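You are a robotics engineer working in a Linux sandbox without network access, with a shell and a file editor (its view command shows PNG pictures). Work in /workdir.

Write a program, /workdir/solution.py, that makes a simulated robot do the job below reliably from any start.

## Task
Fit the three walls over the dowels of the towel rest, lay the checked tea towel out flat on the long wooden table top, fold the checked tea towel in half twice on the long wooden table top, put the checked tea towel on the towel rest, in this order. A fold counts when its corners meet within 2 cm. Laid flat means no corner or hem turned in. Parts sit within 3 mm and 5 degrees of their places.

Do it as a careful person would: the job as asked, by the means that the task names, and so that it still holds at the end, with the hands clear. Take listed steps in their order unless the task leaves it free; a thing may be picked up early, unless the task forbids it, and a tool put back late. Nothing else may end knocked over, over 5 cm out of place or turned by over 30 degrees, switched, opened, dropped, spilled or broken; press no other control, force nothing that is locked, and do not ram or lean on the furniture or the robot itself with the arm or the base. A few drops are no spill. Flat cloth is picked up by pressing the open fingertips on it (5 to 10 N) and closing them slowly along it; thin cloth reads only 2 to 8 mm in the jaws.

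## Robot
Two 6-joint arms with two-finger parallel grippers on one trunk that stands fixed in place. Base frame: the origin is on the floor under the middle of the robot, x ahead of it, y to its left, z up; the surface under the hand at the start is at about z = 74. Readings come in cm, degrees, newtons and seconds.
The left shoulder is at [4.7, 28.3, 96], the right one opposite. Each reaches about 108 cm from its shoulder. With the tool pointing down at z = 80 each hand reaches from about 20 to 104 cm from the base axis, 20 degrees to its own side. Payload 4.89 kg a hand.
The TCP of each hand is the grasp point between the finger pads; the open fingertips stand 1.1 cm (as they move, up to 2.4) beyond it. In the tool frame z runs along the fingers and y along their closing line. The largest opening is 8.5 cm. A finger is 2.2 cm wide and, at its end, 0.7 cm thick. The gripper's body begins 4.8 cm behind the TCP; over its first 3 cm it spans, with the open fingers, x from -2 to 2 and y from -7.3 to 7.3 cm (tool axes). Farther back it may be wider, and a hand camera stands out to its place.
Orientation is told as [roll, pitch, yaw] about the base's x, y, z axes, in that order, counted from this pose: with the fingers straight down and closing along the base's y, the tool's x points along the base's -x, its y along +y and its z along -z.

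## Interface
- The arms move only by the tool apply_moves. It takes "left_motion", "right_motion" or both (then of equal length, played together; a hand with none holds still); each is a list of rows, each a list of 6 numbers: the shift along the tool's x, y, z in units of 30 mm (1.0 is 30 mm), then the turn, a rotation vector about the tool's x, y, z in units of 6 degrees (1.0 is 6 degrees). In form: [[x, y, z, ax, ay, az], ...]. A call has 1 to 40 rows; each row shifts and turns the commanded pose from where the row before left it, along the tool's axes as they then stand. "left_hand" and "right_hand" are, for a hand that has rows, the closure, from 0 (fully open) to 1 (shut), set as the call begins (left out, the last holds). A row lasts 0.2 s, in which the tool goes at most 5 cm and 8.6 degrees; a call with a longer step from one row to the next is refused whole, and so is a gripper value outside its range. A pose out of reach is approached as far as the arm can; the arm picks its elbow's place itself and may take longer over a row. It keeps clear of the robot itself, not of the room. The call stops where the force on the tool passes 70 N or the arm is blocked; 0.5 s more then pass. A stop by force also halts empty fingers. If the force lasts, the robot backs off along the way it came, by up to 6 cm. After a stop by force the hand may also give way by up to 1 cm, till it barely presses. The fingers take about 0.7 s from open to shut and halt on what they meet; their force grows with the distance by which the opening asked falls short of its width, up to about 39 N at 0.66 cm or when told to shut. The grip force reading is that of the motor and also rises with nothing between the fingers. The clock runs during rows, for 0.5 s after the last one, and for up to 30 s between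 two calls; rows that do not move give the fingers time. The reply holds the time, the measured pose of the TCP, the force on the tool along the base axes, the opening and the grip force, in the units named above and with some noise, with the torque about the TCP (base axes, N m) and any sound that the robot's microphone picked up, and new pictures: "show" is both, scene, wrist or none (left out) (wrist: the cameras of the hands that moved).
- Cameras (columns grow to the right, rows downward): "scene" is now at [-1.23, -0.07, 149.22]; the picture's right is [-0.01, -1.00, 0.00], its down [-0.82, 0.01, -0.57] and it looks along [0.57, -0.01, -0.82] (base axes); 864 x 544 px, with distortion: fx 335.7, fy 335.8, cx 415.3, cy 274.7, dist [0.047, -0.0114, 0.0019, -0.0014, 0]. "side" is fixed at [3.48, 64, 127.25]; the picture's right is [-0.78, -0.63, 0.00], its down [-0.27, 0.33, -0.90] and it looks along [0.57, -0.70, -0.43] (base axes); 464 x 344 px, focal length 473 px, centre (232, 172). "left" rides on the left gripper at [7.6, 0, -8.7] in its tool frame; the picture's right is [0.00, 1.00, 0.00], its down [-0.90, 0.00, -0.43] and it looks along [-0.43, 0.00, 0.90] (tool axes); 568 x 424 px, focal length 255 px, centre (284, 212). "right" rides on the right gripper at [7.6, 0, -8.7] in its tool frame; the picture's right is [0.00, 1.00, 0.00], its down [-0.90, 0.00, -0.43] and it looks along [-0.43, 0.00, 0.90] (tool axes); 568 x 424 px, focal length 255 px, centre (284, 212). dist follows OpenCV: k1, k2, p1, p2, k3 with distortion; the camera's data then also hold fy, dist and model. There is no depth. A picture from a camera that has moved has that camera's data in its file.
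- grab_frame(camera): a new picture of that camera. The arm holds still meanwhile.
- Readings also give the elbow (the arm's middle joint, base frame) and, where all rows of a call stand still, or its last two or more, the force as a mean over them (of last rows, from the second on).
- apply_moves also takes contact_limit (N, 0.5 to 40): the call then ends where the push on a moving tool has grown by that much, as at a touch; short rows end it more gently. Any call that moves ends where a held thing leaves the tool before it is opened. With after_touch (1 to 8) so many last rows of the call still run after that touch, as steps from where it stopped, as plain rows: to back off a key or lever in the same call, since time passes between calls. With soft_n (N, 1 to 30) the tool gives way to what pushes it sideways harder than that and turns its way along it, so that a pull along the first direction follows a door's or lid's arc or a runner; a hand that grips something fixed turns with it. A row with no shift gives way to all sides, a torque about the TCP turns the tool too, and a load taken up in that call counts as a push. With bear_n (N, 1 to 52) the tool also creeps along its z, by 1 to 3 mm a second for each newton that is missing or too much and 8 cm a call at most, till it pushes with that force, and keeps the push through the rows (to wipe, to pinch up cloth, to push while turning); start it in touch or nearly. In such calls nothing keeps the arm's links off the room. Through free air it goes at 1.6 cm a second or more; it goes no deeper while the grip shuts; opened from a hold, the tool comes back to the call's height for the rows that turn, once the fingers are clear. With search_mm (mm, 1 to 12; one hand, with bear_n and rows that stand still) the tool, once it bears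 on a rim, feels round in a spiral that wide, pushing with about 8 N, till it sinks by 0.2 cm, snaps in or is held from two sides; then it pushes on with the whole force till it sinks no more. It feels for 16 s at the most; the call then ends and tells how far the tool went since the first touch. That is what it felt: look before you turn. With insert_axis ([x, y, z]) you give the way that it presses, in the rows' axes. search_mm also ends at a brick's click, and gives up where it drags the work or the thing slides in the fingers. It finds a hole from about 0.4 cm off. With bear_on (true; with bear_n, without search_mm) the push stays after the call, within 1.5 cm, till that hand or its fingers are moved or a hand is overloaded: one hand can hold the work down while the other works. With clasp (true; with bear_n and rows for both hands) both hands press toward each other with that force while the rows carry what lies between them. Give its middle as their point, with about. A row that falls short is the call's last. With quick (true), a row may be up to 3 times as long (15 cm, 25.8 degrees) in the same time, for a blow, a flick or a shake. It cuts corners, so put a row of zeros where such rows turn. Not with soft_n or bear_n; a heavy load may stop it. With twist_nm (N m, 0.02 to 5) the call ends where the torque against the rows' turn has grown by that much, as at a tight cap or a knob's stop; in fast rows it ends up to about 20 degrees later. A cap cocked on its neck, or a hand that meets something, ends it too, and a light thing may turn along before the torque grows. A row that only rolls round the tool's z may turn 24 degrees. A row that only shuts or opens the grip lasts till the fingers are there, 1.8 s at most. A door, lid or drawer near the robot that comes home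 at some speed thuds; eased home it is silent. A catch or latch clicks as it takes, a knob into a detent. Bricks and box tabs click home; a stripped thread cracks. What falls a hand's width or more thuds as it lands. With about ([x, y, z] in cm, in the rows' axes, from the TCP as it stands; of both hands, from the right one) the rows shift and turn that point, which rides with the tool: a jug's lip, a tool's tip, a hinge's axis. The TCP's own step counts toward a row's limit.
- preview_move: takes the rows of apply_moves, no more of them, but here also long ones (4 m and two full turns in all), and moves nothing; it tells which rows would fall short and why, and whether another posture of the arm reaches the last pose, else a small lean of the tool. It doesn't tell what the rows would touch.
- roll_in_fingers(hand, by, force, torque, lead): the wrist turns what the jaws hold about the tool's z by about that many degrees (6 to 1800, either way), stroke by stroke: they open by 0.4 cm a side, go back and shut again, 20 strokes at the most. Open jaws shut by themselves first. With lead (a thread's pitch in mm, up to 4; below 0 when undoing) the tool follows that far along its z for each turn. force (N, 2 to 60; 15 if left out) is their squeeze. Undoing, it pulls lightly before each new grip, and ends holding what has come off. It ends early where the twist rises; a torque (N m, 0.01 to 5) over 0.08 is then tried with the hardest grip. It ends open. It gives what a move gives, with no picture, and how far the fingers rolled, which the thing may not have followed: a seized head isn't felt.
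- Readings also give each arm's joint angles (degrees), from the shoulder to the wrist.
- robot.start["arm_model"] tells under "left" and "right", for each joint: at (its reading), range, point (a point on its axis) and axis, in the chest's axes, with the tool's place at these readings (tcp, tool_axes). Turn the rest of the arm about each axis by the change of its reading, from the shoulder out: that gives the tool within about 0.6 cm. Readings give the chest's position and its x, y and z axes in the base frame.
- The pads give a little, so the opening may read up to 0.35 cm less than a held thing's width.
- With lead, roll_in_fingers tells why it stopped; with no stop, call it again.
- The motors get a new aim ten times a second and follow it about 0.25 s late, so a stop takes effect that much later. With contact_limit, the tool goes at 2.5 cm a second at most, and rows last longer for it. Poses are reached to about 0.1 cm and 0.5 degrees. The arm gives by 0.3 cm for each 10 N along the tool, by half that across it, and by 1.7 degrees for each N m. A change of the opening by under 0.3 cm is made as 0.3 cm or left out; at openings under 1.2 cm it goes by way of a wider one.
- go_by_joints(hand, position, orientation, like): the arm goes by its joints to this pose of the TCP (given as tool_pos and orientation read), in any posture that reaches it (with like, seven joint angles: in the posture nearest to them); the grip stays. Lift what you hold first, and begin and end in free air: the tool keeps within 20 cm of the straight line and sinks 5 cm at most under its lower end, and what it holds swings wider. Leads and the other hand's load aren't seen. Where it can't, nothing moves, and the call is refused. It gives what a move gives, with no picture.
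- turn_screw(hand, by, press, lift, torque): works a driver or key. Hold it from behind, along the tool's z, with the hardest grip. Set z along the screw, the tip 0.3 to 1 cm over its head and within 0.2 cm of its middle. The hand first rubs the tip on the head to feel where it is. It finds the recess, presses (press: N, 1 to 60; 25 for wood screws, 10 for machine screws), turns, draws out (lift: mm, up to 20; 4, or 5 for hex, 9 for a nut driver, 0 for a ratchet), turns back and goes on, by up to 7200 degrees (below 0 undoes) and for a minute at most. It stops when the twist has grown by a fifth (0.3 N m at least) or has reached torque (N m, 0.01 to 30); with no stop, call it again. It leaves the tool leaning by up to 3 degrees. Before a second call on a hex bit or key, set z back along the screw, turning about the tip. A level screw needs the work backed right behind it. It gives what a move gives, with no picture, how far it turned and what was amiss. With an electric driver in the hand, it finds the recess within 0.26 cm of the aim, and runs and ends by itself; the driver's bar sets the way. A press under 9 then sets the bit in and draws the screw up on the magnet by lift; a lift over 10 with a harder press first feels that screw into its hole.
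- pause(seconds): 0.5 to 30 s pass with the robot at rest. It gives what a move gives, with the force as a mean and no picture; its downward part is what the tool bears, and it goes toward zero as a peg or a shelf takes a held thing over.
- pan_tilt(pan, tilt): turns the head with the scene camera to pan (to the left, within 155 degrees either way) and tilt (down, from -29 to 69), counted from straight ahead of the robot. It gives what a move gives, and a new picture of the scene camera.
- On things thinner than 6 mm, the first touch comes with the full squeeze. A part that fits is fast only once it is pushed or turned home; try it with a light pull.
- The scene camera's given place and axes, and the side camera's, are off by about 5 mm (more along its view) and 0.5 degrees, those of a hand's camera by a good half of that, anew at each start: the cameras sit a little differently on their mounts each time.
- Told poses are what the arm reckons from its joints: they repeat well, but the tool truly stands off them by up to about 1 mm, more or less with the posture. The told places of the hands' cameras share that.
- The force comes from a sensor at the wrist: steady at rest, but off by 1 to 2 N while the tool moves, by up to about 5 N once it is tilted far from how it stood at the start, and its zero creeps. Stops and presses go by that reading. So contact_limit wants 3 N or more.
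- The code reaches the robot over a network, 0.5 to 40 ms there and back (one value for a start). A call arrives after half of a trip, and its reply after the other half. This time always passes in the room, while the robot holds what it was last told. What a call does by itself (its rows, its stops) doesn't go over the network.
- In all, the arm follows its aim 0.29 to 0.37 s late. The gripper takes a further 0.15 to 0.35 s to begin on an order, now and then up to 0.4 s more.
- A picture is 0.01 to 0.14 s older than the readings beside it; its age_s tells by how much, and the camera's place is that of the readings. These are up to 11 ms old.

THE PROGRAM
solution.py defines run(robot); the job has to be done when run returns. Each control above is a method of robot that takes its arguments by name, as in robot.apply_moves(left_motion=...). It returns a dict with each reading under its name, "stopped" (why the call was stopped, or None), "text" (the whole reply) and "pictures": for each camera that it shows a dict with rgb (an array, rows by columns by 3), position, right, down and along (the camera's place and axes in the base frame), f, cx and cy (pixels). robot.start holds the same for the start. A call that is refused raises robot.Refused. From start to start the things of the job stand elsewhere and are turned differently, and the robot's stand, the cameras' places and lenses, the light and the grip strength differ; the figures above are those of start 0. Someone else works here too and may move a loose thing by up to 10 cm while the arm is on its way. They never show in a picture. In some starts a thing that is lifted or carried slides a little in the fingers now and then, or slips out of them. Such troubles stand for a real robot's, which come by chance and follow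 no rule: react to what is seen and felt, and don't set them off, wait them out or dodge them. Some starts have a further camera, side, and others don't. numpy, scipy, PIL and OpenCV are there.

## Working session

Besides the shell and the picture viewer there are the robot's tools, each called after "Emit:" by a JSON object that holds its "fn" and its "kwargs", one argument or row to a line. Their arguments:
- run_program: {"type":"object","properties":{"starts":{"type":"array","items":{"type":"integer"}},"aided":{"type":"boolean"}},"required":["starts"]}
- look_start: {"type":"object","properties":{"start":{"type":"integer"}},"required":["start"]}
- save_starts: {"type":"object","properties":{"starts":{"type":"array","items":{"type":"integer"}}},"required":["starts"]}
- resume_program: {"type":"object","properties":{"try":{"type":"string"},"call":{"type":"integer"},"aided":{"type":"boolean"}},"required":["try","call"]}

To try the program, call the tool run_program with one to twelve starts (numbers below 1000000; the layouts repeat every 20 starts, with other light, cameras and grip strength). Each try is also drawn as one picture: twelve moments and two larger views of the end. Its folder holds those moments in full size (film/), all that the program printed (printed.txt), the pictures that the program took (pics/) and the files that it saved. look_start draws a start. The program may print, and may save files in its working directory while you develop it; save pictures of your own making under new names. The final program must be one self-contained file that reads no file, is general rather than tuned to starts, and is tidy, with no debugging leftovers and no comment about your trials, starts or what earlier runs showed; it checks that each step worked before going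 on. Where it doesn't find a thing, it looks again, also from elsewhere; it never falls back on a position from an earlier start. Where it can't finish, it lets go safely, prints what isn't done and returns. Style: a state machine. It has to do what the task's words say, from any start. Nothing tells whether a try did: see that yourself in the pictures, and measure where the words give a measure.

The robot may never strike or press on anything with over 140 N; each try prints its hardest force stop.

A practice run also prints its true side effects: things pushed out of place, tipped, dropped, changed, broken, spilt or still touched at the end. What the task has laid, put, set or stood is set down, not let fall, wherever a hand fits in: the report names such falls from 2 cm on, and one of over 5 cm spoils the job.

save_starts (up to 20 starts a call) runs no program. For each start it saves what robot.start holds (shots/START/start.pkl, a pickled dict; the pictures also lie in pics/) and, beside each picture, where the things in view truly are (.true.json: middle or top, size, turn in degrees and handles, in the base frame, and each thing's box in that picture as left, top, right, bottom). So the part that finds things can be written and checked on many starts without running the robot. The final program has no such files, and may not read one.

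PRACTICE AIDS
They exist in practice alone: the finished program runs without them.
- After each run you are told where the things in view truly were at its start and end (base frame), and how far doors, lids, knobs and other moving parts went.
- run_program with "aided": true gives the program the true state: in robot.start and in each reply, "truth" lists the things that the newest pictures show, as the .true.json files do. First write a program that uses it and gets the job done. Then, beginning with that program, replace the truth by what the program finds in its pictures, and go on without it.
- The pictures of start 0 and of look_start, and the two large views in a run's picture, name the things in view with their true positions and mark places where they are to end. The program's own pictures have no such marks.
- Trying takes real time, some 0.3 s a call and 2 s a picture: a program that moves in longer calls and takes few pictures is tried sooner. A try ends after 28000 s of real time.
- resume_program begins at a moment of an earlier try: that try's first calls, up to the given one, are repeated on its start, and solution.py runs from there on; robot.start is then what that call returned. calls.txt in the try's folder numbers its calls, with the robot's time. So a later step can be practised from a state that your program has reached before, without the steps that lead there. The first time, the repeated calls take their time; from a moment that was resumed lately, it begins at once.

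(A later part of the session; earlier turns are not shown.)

View /workdir/v/m0.png

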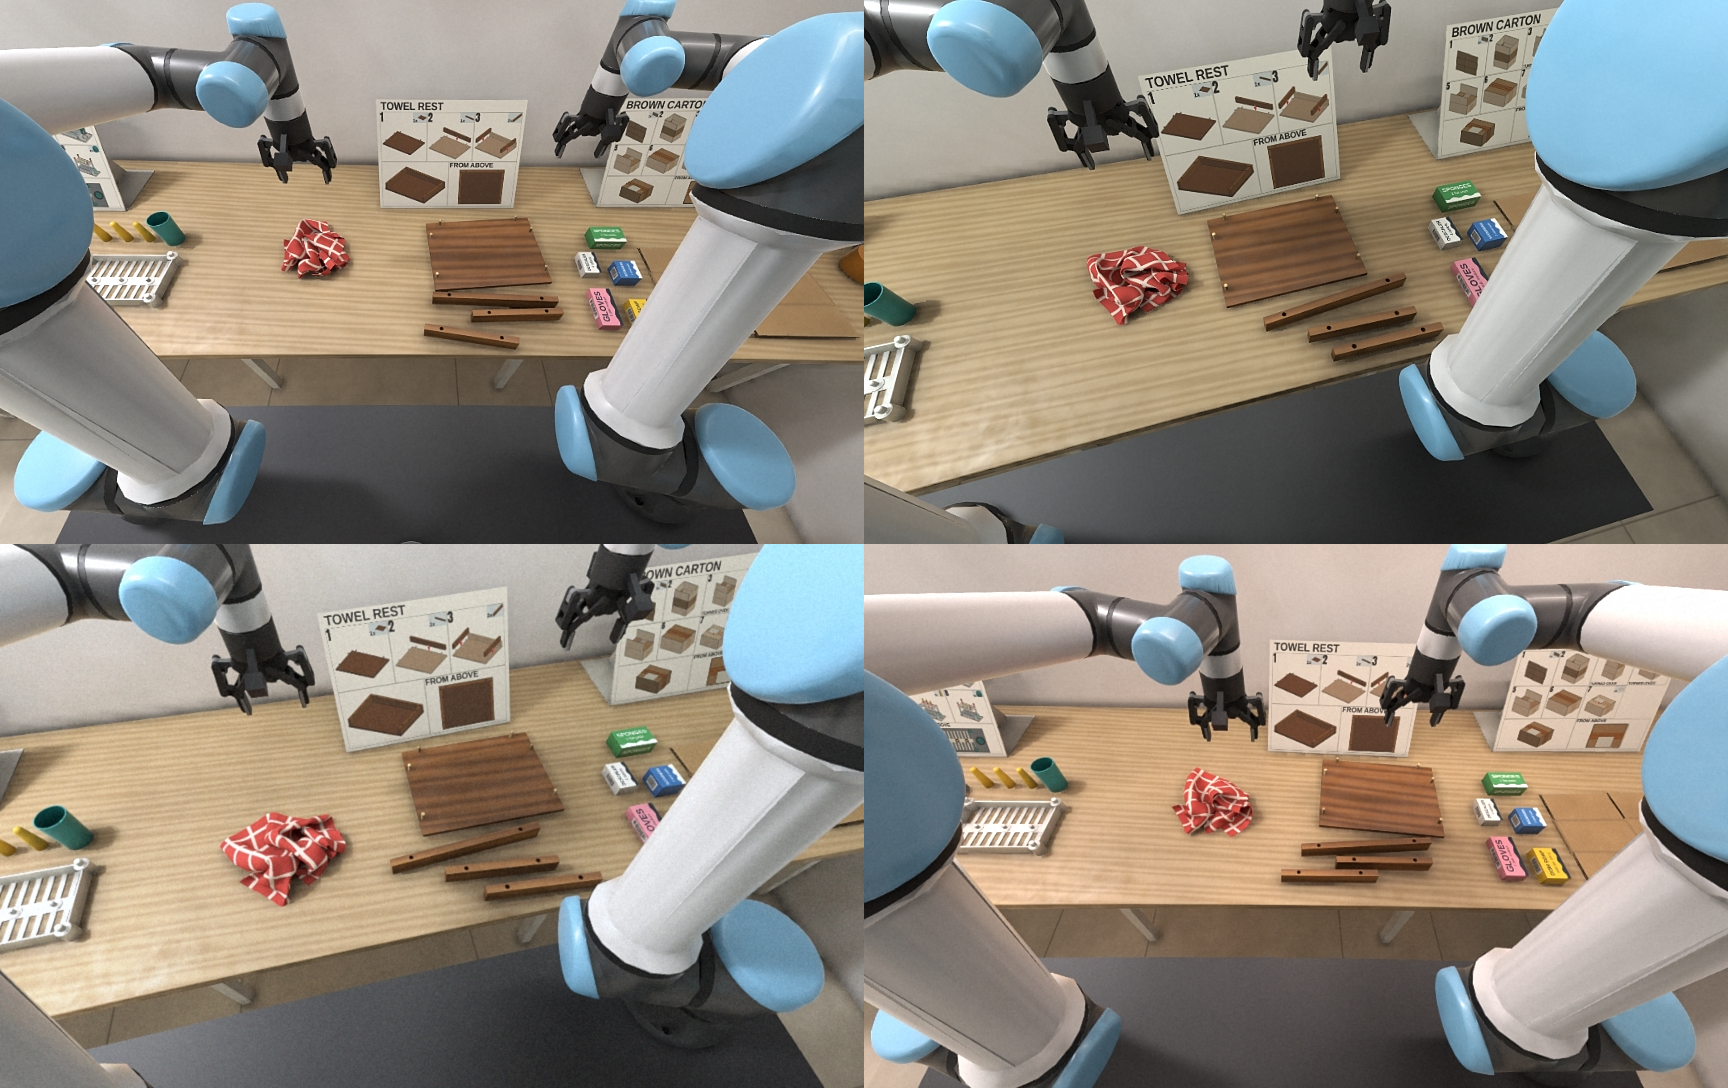

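View /workdir/v/m2.png

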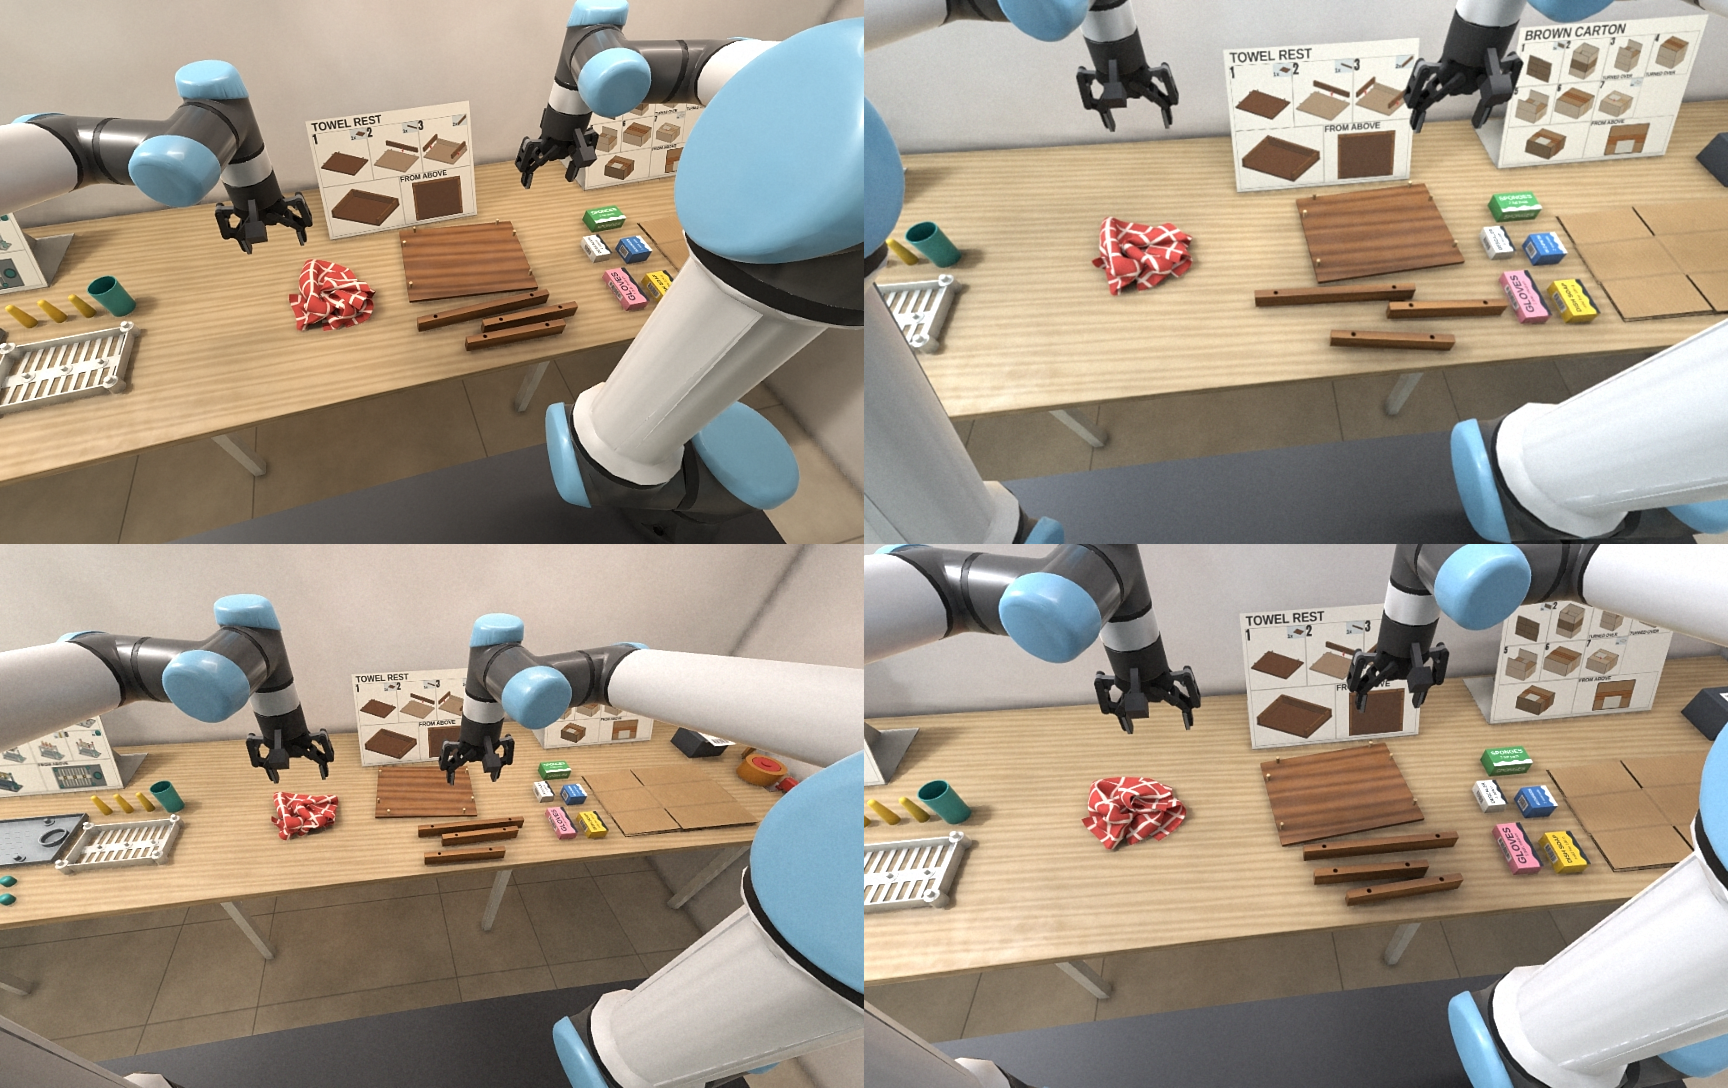

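```bash
cd /workdir; mkdir -p dev; cat > dev/lib0.py <<'EOF'
import numpy as np, cv2, time, pickle
from scipy.spatial.transform import Rotation as Rot
R0 = np.diag([-1., 1., -1.])
def rot(roll=0, pitch=0, yaw=0):
    return Rot.from_euler('xyz', [roll, pitch, yaw], degrees=True).as_matrix() @ R0
class Bot:
    def __init__(s, robot):
        s.r = robot; s.last = robot.start
    def pose(s, h):
        return np.array(s.last[h + '_tool_pos'], float), rot(*s.last[h + '_orientation'])
    def move(s, left=None, right=None, step=4.0, n=None, **kw):
        tg = {h: t for h, t in (('left', left), ('right', right)) if t is not None}
        N = n or 1
        for h, (p, R) in tg.items():
            p0, Ra = s.pose(h)
            R = Ra if R is None else R
            N = max(N, int(np.ceil(np.linalg.norm(np.array(p) - p0) / step)), int(np.ceil(np.degrees(Rot.from_matrix(Ra.T @ R).magnitude()) / 8)))
        for h, (p, R) in tg.items():
            p0, Ra = s.pose(h)
            R = Ra if R is None else R
            rv = Rot.from_matrix(Ra.T @ R).as_rotvec() / N
            d = (np.array(p) - p0) / N
            rows = []
            for i in range(N):
                rows.append(list(Ra.T @ d / 3) + list(np.degrees(rv) / 6))
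                Ra = Ra @ Rot.from_rotvec(rv).as_matrix()
            kw[h + '_motion'] = [[float(x) for x in r] for r in rows]
        t=time.time()
        s.last = s.r.apply_moves(**kw)
        s.dt=time.time()-t
        return s.last
    def still(s, h, n=3, **kw):
        kw[h + '_motion'] = [[0.] * 6] * n
        s.last = s.r.apply_moves(**kw)
        return s.last
    def say(s, tag, h):
        L = s.last
        print(tag, 't', L['time'], L[h + '_tool_pos'], L[h + '_orientation'], 'F', L[h + '_ft_force'], 'w', L[h + '_grip_width'], L[h + '_grasp_force'], L['stopped'])
def thing(rep, name):
    return [t for t in rep['truth'] if t['name'] == name]
EOF
cat > dev/e1.py <<'EOF'
def run(robot):
    b = Bot(robot)
    print(type(robot.start['truth']), str(robot.start['truth'])[:600])
    r = b.move(right=((62, -20, 98), rot(0, 25.5, 0)), show='wrist'); print(r['text'], b.dt, r.keys())
    print({k:(v if k!='rgb' else v.shape) for k,v in r['pictures']['right'].items()})
    r = b.move(right=((42, -20, 92), rot(0, 25.5, 0)), show='wrist'); b.say('a','right'); print(b.dt)
    r = b.move(right=((65, -12, 95), rot(0, -30, 0)), show='wrist'); b.say('a','right'); print(b.dt)
    r = b.move(right=((50, -30, 105), rot(0, 0, 0))); b.say('a','right'); print(b.dt)
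    b.move(left=((58, 27, 84), rot())); b.say('over','left'); print(b.dt)
    b.move(left=((58, 27, 77), rot()), step=1, contact_limit=8, show='wrist'); b.say('down','left'); print(b.dt)
    b.still('left', 5, left_hand=1.0); b.say('shut','left')
    r=b.move(left=((55, 20, 100), rot()), step=3, show='both'); b.say('up','left'); print(b.dt); print(r['text']); print(r['truth'])
    r=b.move(left=((55, 20, 122), rot()), step=3, show='both'); b.say('up','left'); print(b.dt); print(r['truth'])
    t=time.time(); r=robot.grab_frame(camera='side'); print(time.time()-t, r.keys(), r['text'])
EOF
cat dev/lib0.py dev/e1.py > solution.py
```

```text
(no output)
```

Emit:
{"fn": "run_program", "kwargs": {
  "starts": [0],
  "aided": true
}}

```text
start 0: the program ran to its end; ended at 23 s after 10 calls; force stops 0; side effects: tea towel is still touched; picture: runs/002_start0/film.png
truly, at the start (base frame, cm): towel rest middle [59.5, -20.5, 75.5], turned -85.0 degrees; long wall middle [42.9, -20.7, 75.8], turned -92.0 degrees; short wall middle [38.6, -25.6, 75.8], turned -88.0 degrees; short wall middle [32.8, -13.7, 75.8], turned -99.0 degrees; checked tea towel middle [58.2, 27.0, 76.5], its own corners [[62.2, 36.5, 76.3], [50.5, 26.9, 75.8], [50.6, 21.5, 77.7], [67.2, 25.4, 74.1]], 21% lying open; long wooden table top top [64.0, 10.0, 74.0], turned 90.0 degrees; towel rest top [58.6, -20.6, 75.2], turned -85.0 degrees; sponge box middle [64.0, -55.5, 75.8], turned -90.0 degrees; descaler box middle [54.5, -48.0, 75.4], turned 0.0 degrees; scourer box middle [51.5, -56.5, 75.9], turned 0.0 degrees; towel rest leaflet middle [86.9, -10.6, 87.3], turned -89.0 degrees; glove box middle [41.0, -48.0, 75.3], turned 0.0 degrees; dish soap box middle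 [39.0, -56.5, 75.5], turned 0.0 degrees; brown carton left top flap middle [57.0, -73.0, 74.9], turned to 0.0 degrees (shut 90.0, open 0.0)
truly, at the end (base frame, cm): towel rest middle [59.5, -20.5, 75.5], turned -85.0 degrees; long wall middle [42.9, -20.7, 75.8], turned -92.0 degrees; short wall middle [38.6, -25.6, 75.8], turned -88.0 degrees; short wall middle [32.8, -13.7, 75.8], turned -99.0 degrees; checked tea towel middle [54.5, 20.1, 118.4], its own corners [[57.3, 21.9, 111.5], [47.0, 22.2, 105.7], [48.5, 15.7, 121.2], [62.6, 21.0, 114.4]], 12% lying open; long wooden table top top [64.0, 10.0, 74.0], turned 90.0 degrees; towel rest top [58.6, -20.6, 75.2], turned -85.0 degrees; descaler box middle [54.5, -48.0, 75.4], turned 0.0 degrees; glove box middle [41.0, -48.0, 75.3], turned 0.0 degrees; scourer box middle [51.5, -56.5, 75.9], turned 0.0 degrees; dish soap box middle [39.0, -56.5, 75.5], turned 0.0 degrees; sponge box middle [64.0, -55.5, 75.8], turned -90.0 degrees
truly, parts that move: brown carton left top flap turns from 90 (shut) to 0 (open) degrees: 0 at the start, 0 to 0 on the way, 0 at the end
[54.5, -48.0, 75.4], 'size': [7.0, 4.4, 2.8], 'yaw': 0.0, 'tilt': 0, 'foot_top_z': [74.0, 76.8]}, {'name': 'glove box', 'centre': [41.0, -48.0, 75.3], 'size': [10.5, 5.0, 2.6], 'yaw': 0.0, 'tilt': 0, 'foot_top_z': [74.0, 76.6]}, {'name': 'scourer box', 'centre': [51.5, -56.5, 75.9], 'size': [5.6, 5.4, 3.8], 'yaw': 0.0, 'tilt': 0, 'foot_top_z': [74.0, 77.8]}, {'name': 'dish soap box', 'centre': [39.0, -56.5, 75.5], 'size': [7.8, 5.2, 3.0], 'yaw': 0.0, 'tilt': 0, 'foot_top_z': [74.0, 77.0]}, {'name': 'sponge box', 'centre': [64.0, -55.5, 75.8], 'size': [8.8, 5.5, 3.6], 'yaw': -90.0, 'tilt': 0, 'foot_top_z': [74.0, 77.6]}]
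up t 22.6 [55.13, 19.91, 121.95] [-0.1, 0.1, 0.0] F [0.2, 0.4, -0.2] w 0.68 32.8 None
18.202903032302856
[{'name': 'towel rest', 'centre': [59.5, -20.5, 75.5], 'size': [31.4, 24.0, 3.0], 'yaw': -85.0, 'tilt': 0, 'foot_top_z': [74.0, 77.0]}, {'name': 'long wall', 'centre': [42.9, -20.7, 75.8], 'size': [31.2, 1.6, 3.6], 'yaw': -92.0, 'tilt': 0, 'foot_top_z': [74.0, 77.6]}, {'name': 'short wall', 'centre': [38.6, -25.6, 75.8], 'size': [22.0, 1.6, 3.6], 'yaw': -88.0, 'tilt': 0, 'foot_top_z': [74.0, 77.6]}, {'name': 'short wall', 'centre': [32.8, -13.7, 75.8], 'size': [22.0, 1.6, 3.6], 'yaw': -99.0, 'tilt': 0, 'foot_top_z': [74.0, 77.6]}, {'name': 'checked tea towel', 'centre': [54.5, 20.1, 118.4], 'corners': [[48.5, 15.7, 121.2], [62.3, 15.9, 120.8], [60.5, 25.3, 116.5], [45.5, 26.0, 115.1]], 'top_z': 125.5, 'own_corners': [[57.3, 21.9, 111.5], [47.0, 22.1, 105.7], [48.5, 15.7, 121.2], [62.6, 21.0, 114.4]], 'lies_open': 0.12}, {'name': 'long wooden table top', 'top': [64.0, 10.0, 74.0], 'size': [286.0, 68.0], 'yaw': 90.0}, {'name': 'towel rest', 'top': [58.6, -20.6, 75.2], 'size': [27.6, 21.8], 'yaw': -85.0}, {'name': 'descaler box', 'centre': [54.5, -48.0, 75.4], 'size': [7.0, 4.4, 2.8], 'yaw': 0.0, 'tilt': 0, 'foot_top_z': [74.0, 76.8]}, {'name': 'glove box', 'centre': [41.0, -48.0, 75.3], 'size': [10.5, 5.0, 2.6], 'yaw': 0.0, 'tilt': 0, 'foot_top_z': [74.0, 76.6]}, {'name': 'scourer box', 'centre': [51.5, -56.5, 75.9], 'size': [5.6, 5.4, 3.8], 'yaw': 0.0, 'tilt': 0, 'foot_top_z': [74.0, 77.8]}, {'name': 'dish soap box', 'centre': [39.0, -56.5, 75.5], 'size': [7.8, 5.2, 3.0], 'yaw': 0.0, 'tilt': 0, 'foot_top_z': [74.0, 77.0]}, {'name': 'sponge box', 'centre': [64.0, -55.5, 75.8], 'size': [8.8, 5.5, 3.6], 'yaw': -90.0, 'tilt': 0, 'foot_top_z': [74.0, 77.6]}]
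0.7389328479766846 dict_keys(['stopped', 'text', 'taken', 'truth', 'pictures']) taken
```

```bash
cd /workdir; ls runs/002_start0 runs/002_start0/pics; cut -c1-400 runs/002_start0/printed.txt; cat runs/002_start0/calls.txt
```

```text
runs/002_start0:
calls.txt
film
film.png
pics
printed.txt
solution.py

runs/002_start0/pics:
000_left.json
000_left.png
000_right.json
000_right.png
000_scene.json
000_scene.png
000_side.json
000_side.png
001_right.json
001_right.png
002_right.json
002_right.png
003_right.json
003_right.png
007_left.json
007_left.png
010_left.json
010_left.png
010_scene.json
010_scene.png
011_left.json
011_left.png
011_scene.json
011_scene.png
012_side.json
012_side.png
<class 'list'> [{'name': 'towel rest', 'centre': [59.5, -20.5, 75.5], 'size': [31.4, 24.0, 3.0], 'yaw': -85.0, 'tilt': 0, 'foot_top_z': [74.0, 77.0]}, {'name': 'long wall', 'centre': [42.9, -20.7, 75.8], 'size': [31.2, 1.6, 3.6], 'yaw': -92.0, 'tilt': 0, 'foot_top_z': [74.0, 77.6]}, {'name': 'short wall', 'centre': [38.6, -25.6, 75.8], 'size': [22.0, 1.6, 3.6], 'yaw': -88.0, 'tilt': 0, 'foot_top_z
time: 1.9
left_tool_pos: [59.22, 23.66, 100.4]
left_orientation: [0.0, 0.0, 0.0]
left_ft_force: [0.0, 0.1, -0.3]
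left_moment: [0.0, 0.0, 0.0]
left_grip_width: 8.51
left_grasp_force: 0.0
left_joint angles: [5.3, 10.5, 0.0, 99.1, 109.7, 90.0, 5.3]
left_elbow: [13.68, 40.6, 137.81]
right_tool_pos: [62.02, -19.95, 97.96]
right_orientation: [0.1, 25.7, 0.1]
right_ft_force: [-0.2, 0.3, -0.5]
right_moment: [-0.05, 0.02, 0.03]
right_grip_width: 8.51
right_grasp_force: 0.1
right_joint angles: [7.3, 30.3, 0.0, 72.3, 77.2, 86.8, 6.5]
right_elbow: [27.19, -38.6, 132.7]
right joints allow a turn about the tool's z of: [160.0, -180.0]
chest position: [0.01, -0.01, 96.01]
chest axes: [[1.0, 0.0001, 0.0], [-0.0001, 1.0, -0.0001], [0.0, 0.0001, 1.0]]
head pan, tilt: [-0.5, 55.4] 2.182204246520996 dict_keys(['stopped', 'text', 'time', 'left_tool_pos', 'left_orientation', 'left_ft_force', 'left_moment', 'left_grip_width', 'left_grasp_force', 'left_joint angles', 'left_elbow', 'right_tool_pos', 'right_orientation', 'right_ft_force', 'right_moment', 'right_grip_width', 'right_grasp_force', 'right_joint angles', 'right_elbow', "right joints allow a
{'position': array([ 58.93, -19.92, 109.13]), 'right': array([-2.2e-03,  1.0e+00,  8.0e-04]), 'down': array([ 1.    ,  0.0022, -0.0019]), 'along': array([-1.9e-03,  8.0e-04, -1.0e+00]), 'f': 255.0, 'cx': 284.0, 'cy': 212.0, 'age_s': 0.027, 'rgb': (424, 568, 3)}
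a t 3.8 [42.01, -20.05, 92.03] [-0.3, 25.2, -0.2] F [0.5, 0.2, -0.4] w 8.51 0.1 None
2.025296688079834
a t 6.2 [65.02, -11.96, 94.99] [0.0, -29.8, 0.0] F [-0.2, -0.9, 1.6] w 8.51 0.1 None
2.399319648742676
a t 8.3 [49.95, -30.07, 104.93] [0.4, -0.3, 0.1] F [0.9, 1.4, 0.2] w 8.51 0.1 None
1.9803507328033447
over t 10.0 [57.97, 27.04, 84.0] [0.0, 0.1, 0.0] F [0.7, 0.1, 0.9] w 8.51 0.1 None
1.4590258598327637
down t 13.6 [57.98, 27.05, 77.12] [0.0, 0.0, 0.0] F [0.5, 0.3, 1.9] w 8.51 0.0 None
10.221986293792725
shut t 18.0 [58.11, 27.01, 77.62] [-0.2, -0.3, 0.0] F [-0.1, -0.8, 15.4] w 0.77 35.2 None
up t 20.3 [54.91, 19.94, 99.46] [0.0, 0.1, 0.0] F [0.3, 0.7, 0.0] w 0.68 33.2 None
17.59773540496826
time: 20.3
left_tool_pos: [54.91, 19.94, 99.46]
left_orientation: [0.0, 0.1, 0.0]
left_ft_force: [0.3, 0.7, 0.0]
left_moment: [-0.12, 0.05, 0.0]
left_grip_width: 0.68
left_grasp_force: 33.2
left_joint angles: [9.8, 7.6, 0.0, 104.1, 111.6, 89.9, 9.8]
left_elbow: [11.39, 40.4, 138.09]
right_tool_pos: [49.95, -30.07, 104.92]
right_orientation: [0.2, -0.1, 0.1]
right_ft_force: [0.2, 1.0, 0.6]
right_moment: [-0.14, 0.04, 0.0]
right_grip_width: 8.51
right_grasp_force: 0.1
right_joint angles: [-2.1, -6.3, 0.0, 109.8, 103.6, 89.8, -2.1]
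right_elbow: [1.39, -41.09, 138.22]
left joints allow a turn about the tool's z of: [180.0, -160.0]
chest position: [0.0, -0.02, 96.01]
chest axes: [[1.0, 0.0, 0.0001], [0.0, 1.0, 0.0], [-0.0001, 0.0, 1.0]]
head pan, tilt: [-0.5, 55.4]
[{'name': 'towel rest', 'centre': [59.5, -20.5, 75.5], 'size': [31.4, 24.0, 3.0], 'yaw': -85.0, 'tilt': 0, 'foot_top_z': [74.0, 77.0]}, {'name': 'long wall', 'centre': [42.9, -20.7, 75.8], 'size': [31.2, 1.6, 3.6], 'yaw': -92.0, 'tilt': 0, 'foot_top_z': [74.0, 77.6]}, {'name': 'short wall', 'centre': [38.6, -25.6, 75.8], 'size': [22.0, 1.6, 3.6], 'yaw': -88.0, 'tilt': 0, 'foot_top_z': [74.0, 77.6]
up t 22.6 [55.13, 19.91, 121.95] [-0.1, 0.1, 0.0] F [0.2, 0.4, -0.2] w 0.68 32.8 None
18.202903032302856
[{'name': 'towel rest', 'centre': [59.5, -20.5, 75.5], 'size': [31.4, 24.0, 3.0], 'yaw': -85.0, 'tilt': 0, 'foot_top_z': [74.0, 77.0]}, {'name': 'long wall', 'centre': [42.9, -20.7, 75.8], 'size': [31.2, 1.6, 3.6], 'yaw': -92.0, 'tilt': 0, 'foot_top_z': [74.0, 77.6]}, {'name': 'short wall', 'centre': [38.6, -25.6, 75.8], 'size': [22.0, 1.6, 3.6], 'yaw': -88.0, 'tilt': 0, 'foot_top_z': [74.0, 77.6]
0.7389328479766846 dict_keys(['stopped', 'text', 'taken', 'truth', 'pictures']) taken
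1 1.9 s apply_moves
2 3.8 s apply_moves
3 6.2 s apply_moves
4 8.3 s apply_moves
5 10.0 s apply_moves
6 13.6 s apply_moves
7 18.0 s apply_moves
8 20.3 s apply_moves
9 22.6 s apply_moves
10 22.6 s grab_frame
```

View /workdir/runs/002_start0/film.png

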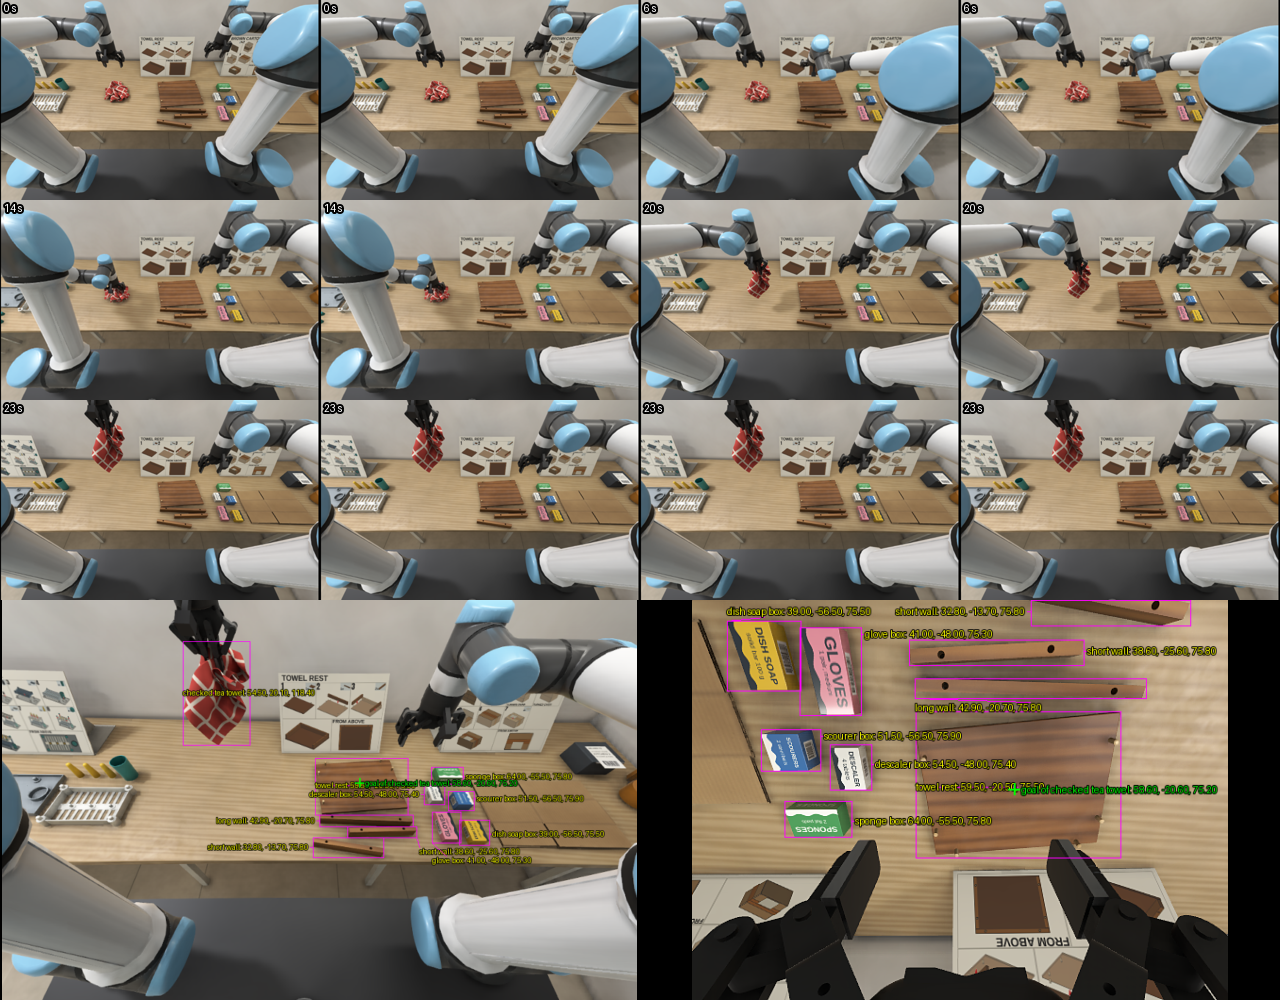

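```bash
cd /workdir; python3 -c "
import cv2,numpy as np
d='runs/002_start0/pics/'
ims=[cv2.imread(d+f) for f in ['001_right.png','002_right.png','003_right.png','011_left.png']]
ims[2]=cv2.rotate(ims[2],cv2.ROTATE_180)
cv2.imwrite('v/a.png',cv2.resize(np.vstack([np.hstack(ims[:2]),np.hstack(ims[2:])]),None,fx=1.4,fy=1.4,interpolation=cv2.INTER_CUBIC))
"
```

```text
(no output)
```

View /workdir/v/a.png

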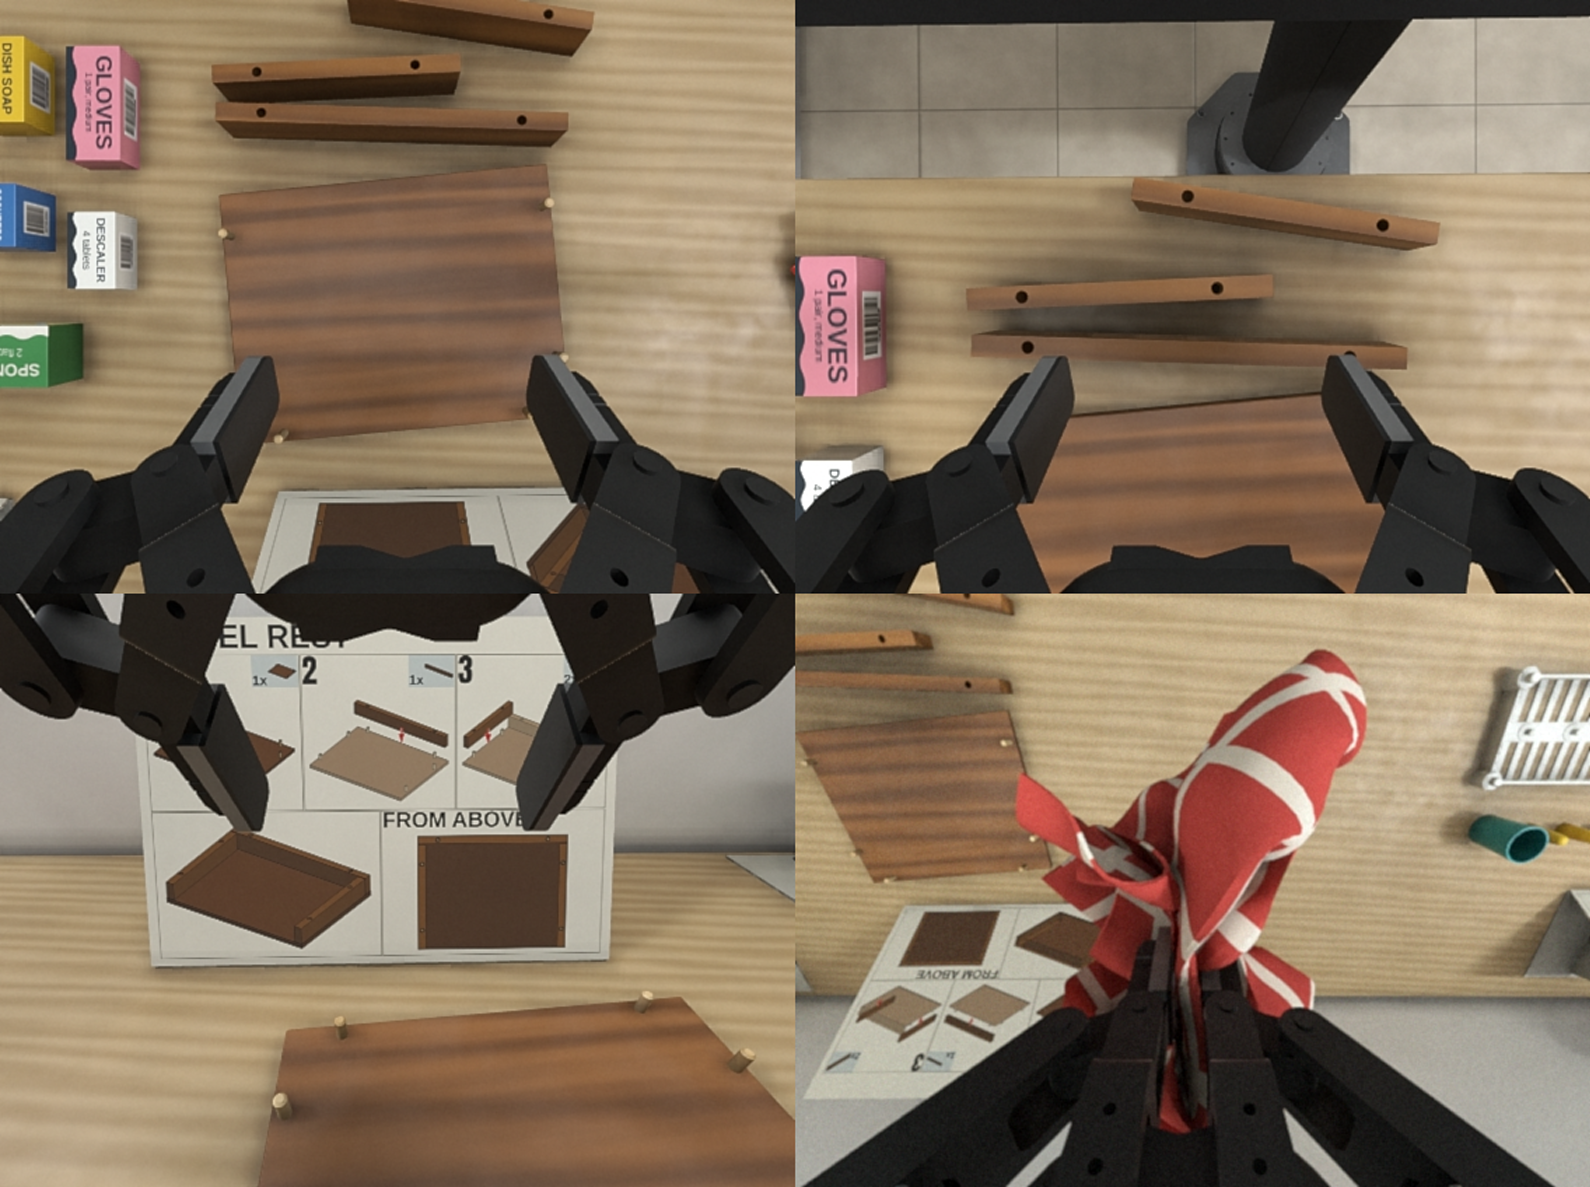

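```bash
cd /workdir; cat >> dev/lib0.py <<'EOF'
LOG = open('log.txt', 'w')
T0 = time.time()
def log(*a):
    print('[%.0f]' % (time.time() - T0), *a, file=LOG); LOG.flush()
def say(b, tag, h):
    L = b.last
    tw = [t for t in L.get('truth', []) if t['name'] == 'checked tea towel']
    log(tag, 't', L['time'], L[h + '_tool_pos'], L[h + '_orientation'], 'F', L[h + '_ft_force'], 'w', L[h + '_grip_width'], L[h + '_grasp_force'], L['stopped'], (tw[0]['own_corners'], tw[0]['lies_open']) if tw and L.get('pictures') else '')
EOF
cat > dev/e2.py <<'EOF'
def run(robot):
    b = Bot(robot)
    log('start', time.time())
    tw = thing(robot.start, 'checked tea towel')[0]
    tab = thing(robot.start, 'long wooden table top')[0]['top']
    c = np.array(tw['centre']); k = np.array(tw['own_corners'][0])
    b.move(left=((c[0] + 8, c[1], 92), rot(0, 25.5, 0)), right=((45, -45, 110), rot()), show='wrist'); say(b, 'look', 'left')
    d = (c - k)[:2]; d /= np.linalg.norm(d)
    g = k[:2] + 1.0 * d
    yaw = np.degrees(np.arctan2(d[1], d[0])); yaw = (yaw + 90) % 180 - 90
    b.move(left=((g[0], g[1], 84), rot(0, 0, yaw)), left_hand=0.55); say(b, 'over', 'left')
    b.move(left=((g[0], g[1], 76.6), rot(0, 0, yaw)), step=2.5, show='wrist'); say(b, 'down', 'left')
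    b.still('left', 1, left_hand=1.0); say(b, 'shut', 'left')
    b.move(left=((tab[0] - 5, tab[1] + 12, 135), rot(0, 0, 0)), step=4, show='both'); say(b, 'up', 'left')
    b.still('left', 5, show='both'); say(b, 'still', 'left')
    robot.grab_frame(camera='side')
    b.move(left=((tab[0] - 20, tab[1] + 3, 127), rot(0, 0, 0)), step=3); say(b, 'a', 'left')
    b.move(left=((tab[0] + 15, tab[1] + 40, 78), rot(0, 0, 0)), step=3, show='both'); say(b, 'laid', 'left')
    b.still('left', 1, left_hand=0.5); say(b, 'open', 'left')
    b.move(left=((tab[0] + 15, tab[1] + 40, 90), rot(0, 0, 0)), step=4); say(b, 'a', 'left')
    b.move(left=((tab[0] + 10, tab[1] + 22, 112), rot(0, 25.5, 0)), left_hand=0.0, show='both'); say(b, 'look', 'left')
    b.move(left=((tab[0] + 14, tab[1] + 22, 112), rot(0, 25.5, 0)), show='both'); say(b, 'look', 'left')
    b.still('left', 10); say(b, 'still', 'left')
EOF
cat dev/lib0.py dev/e2.py > solution.py
```

```text
(no output)
```

Emit:
{"fn": "run_program", "kwargs": {
  "starts": [0,1,2],
  "aided": true
}}

```text
start 0: the program ran to its end; ended at 31 s after 14 calls; force stops 0; side effects: none; picture: runs/003_start0/film.png
truly, at the start (base frame, cm): towel rest middle [59.5, -20.5, 75.5], turned -85.0 degrees; long wall middle [42.9, -20.7, 75.8], turned -92.0 degrees; short wall middle [38.6, -25.6, 75.8], turned -88.0 degrees; short wall middle [32.8, -13.7, 75.8], turned -99.0 degrees; checked tea towel middle [58.2, 27.0, 76.5], its own corners [[62.2, 36.5, 76.3], [50.5, 26.9, 75.8], [50.6, 21.5, 77.7], [67.2, 25.4, 74.1]], 21% lying open; long wooden table top top [64.0, 10.0, 74.0], turned 90.0 degrees; towel rest top [58.6, -20.6, 75.2], turned -85.0 degrees; sponge box middle [64.0, -55.5, 75.8], turned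 -90.0 degrees; descaler box middle [54.5, -48.0, 75.4], turned 0.0 degrees; scourer box middle [51.5, -56.5, 75.9], turned 0.0 degrees; towel rest leaflet middle [86.9, -10.6, 87.3], turned -89.0 degrees; glove box middle [41.0, -48.0, 75.3], turned 0.0 degrees; dish soap box middle [39.0, -56.5, 75.5], turned 0.0 degrees; brown carton left top flap middle [57.0, -73.0, 74.9], turned to 0.0 degrees (shut 90.0, open 0.0)
truly, at the end (base frame, cm): towel rest middle [59.5, -20.5, 75.5], turned -85.0 degrees; long wall middle [42.9, -20.7, 75.8], turned -92.0 degrees; short wall middle [38.6, -25.6, 75.8], turned -88.0 degrees; short wall middle [32.8, -13.7, 75.8], turned -99.0 degrees; checked tea towel middle [58.9, 34.4, 74.6], its own corners [[80.5, 50.0, 75.0], [56.0, 21.6, 74.1], [35.4, 22.2, 74.1], [63.2, 38.8, 74.1]], 47% lying open; long wooden table top top [64.0, 10.0, 74.0], turned 90.0 degrees; towel rest top [58.6, -20.6, 75.2], turned -85.0 degrees; glove box middle [41.0, -48.0, 75.3], turned 0.0 degrees; descaler box middle [54.5, -48.0, 75.4], turned 0.0 degrees; scourer box middle [51.5, -56.5, 75.9], turned 0.0 degrees; dish soap box middle [39.0, -56.5, 75.5], turned 0.0 degrees; sponge box middle [64.0, -55.5, 75.8], turned -90.0 degrees
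truly, parts that move: brown carton left top flap turns from 90 (shut) to 0 (open) degrees: 0 at the start, 0 to 0 on the way, 0 at the end

start 1: the program ran to its end; ended at 33 s after 14 calls; force stops 0; side effects: none; picture: runs/003_start1/film.png
truly, at the start (base frame, cm): towel rest middle [50.6, -16.2, 75.5], turned -89.0 degrees; long wall middle [33.7, -23.0, 75.8], turned -84.0 degrees; short wall middle [27.5, -26.2, 75.8], turned -91.0 degrees; short wall middle [22.8, -29.7, 75.8], turned -90.0 degrees; checked tea towel middle [49.0, 15.9, 76.1], its own corners [[47.9, 25.1, 76.9], [43.0, 11.6, 74.1], [45.2, 6.5, 75.9], [58.1, 23.8, 74.1]], 23% lying open; long wooden table top top [54.0, 5.0, 74.0], turned 90.0 degrees; towel rest top [49.7, -16.2, 75.2], turned -89.0 degrees; towel rest leaflet middle [76.7, -14.4, 87.3], turned -87.0 degrees; descaler box middle [44.5, -53.0, 75.4], turned 0.0 degrees
truly, at the end (base frame, cm): towel rest middle [50.6, -16.2, 75.5], turned -89.0 degrees; long wall middle [33.7, -23.0, 75.8], turned -84.0 degrees; short wall middle [27.5, -26.2, 75.8], turned -91.0 degrees; short wall middle [22.8, -29.7, 75.8], turned -90.0 degrees; checked tea towel middle [61.6, 34.5, 74.9], its own corners [[65.2, 33.0, 75.4], [52.3, 18.3, 74.1], [42.5, 23.9, 74.1], [60.4, 44.0, 74.9]], 44% lying open; long wooden table top top [54.0, 5.0, 74.0], turned 90.0 degrees; towel rest top [49.7, -16.2, 75.2], turned -89.0 degrees; descaler box middle [44.5, -53.0, 75.4], turned 0.0 degrees; scourer box middle [41.5, -61.5, 75.9], turned 0.0 degrees; glove box middle [31.0, -53.0, 75.3], turned 0.0 degrees; sponge box middle [54.0, -60.5, 75.8], turned -90.0 degrees; dish soap box middle [29.0, -61.5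, 75.5], turned 0.0 degrees

start 2: the program ran to its end; ended at 34 s after 14 calls; force stops 0; side effects: none; picture: runs/003_start2/film.png
truly, at the start (base frame, cm): towel rest middle [56.3, -27.2, 75.5], turned -90.0 degrees; long wall middle [39.1, -19.4, 75.8], turned -85.0 degrees; short wall middle [33.1, -24.7, 75.8], turned -95.0 degrees; short wall middle [28.0, -31.1, 75.8], turned -94.0 degrees; checked tea towel middle [45.4, 15.3, 76.2], its own corners [[41.1, 25.2, 75.4], [42.3, 8.3, 74.1], [43.6, 5.3, 74.4], [50.9, 24.5, 74.1]], 27% lying open; long wooden table top top [59.0, 0.0, 74.0], turned 90.0 degrees; towel rest top [55.4, -27.2, 75.2], turned -90.0 degrees; descaler box middle [49.5, -58.0, 75.4], turned 0.0 degrees; sponge box middle [59.0, -65.5, 75.8], turned -90.0 degrees; scourer box middle [46.5, -66.5, 75.9], turned 0.0 degrees; glove box middle [36.0, -58.0, 75.3], turned 0.0 degrees; towel rest leaflet middle [81.9, -19.2, 87.3], turned -88.0 degrees
truly, at the end (base frame, cm): towel rest middle [56.3, -27.2, 75.5], turned -90.0 degrees; long wall middle [39.1, -19.4, 75.8], turned -85.0 degrees; short wall middle [33.1, -24.7, 75.8], turned -95.0 degrees; short wall middle [28.0, -31.1, 75.8], turned -94.0 degrees; checked tea towel middle [64.9, 27.8, 75.4], its own corners [[74.6, 40.1, 77.3], [48.9, 13.2, 74.2], [50.0, 17.1, 74.1], [67.4, 38.0, 75.8]], 30% lying open; long wooden table top top [59.0, 0.0, 74.0], turned 90.0 degrees; towel rest top [55.4, -27.2, 75.2], turned -90.0 degrees; descaler box middle [49.5, -58.0, 75.4], turned 0.0 degrees; glove box middle [36.0, -58.0, 75.3], turned 0.0 degrees; scourer box middle [46.5, -66.5, 75.9], turned 0.0 degrees; dish soap box middle [34.0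, -66.5, 75.5], turned 0.0 degrees; sponge box middle [59.0, -65.5, 75.8], turned -90.0 degrees
```

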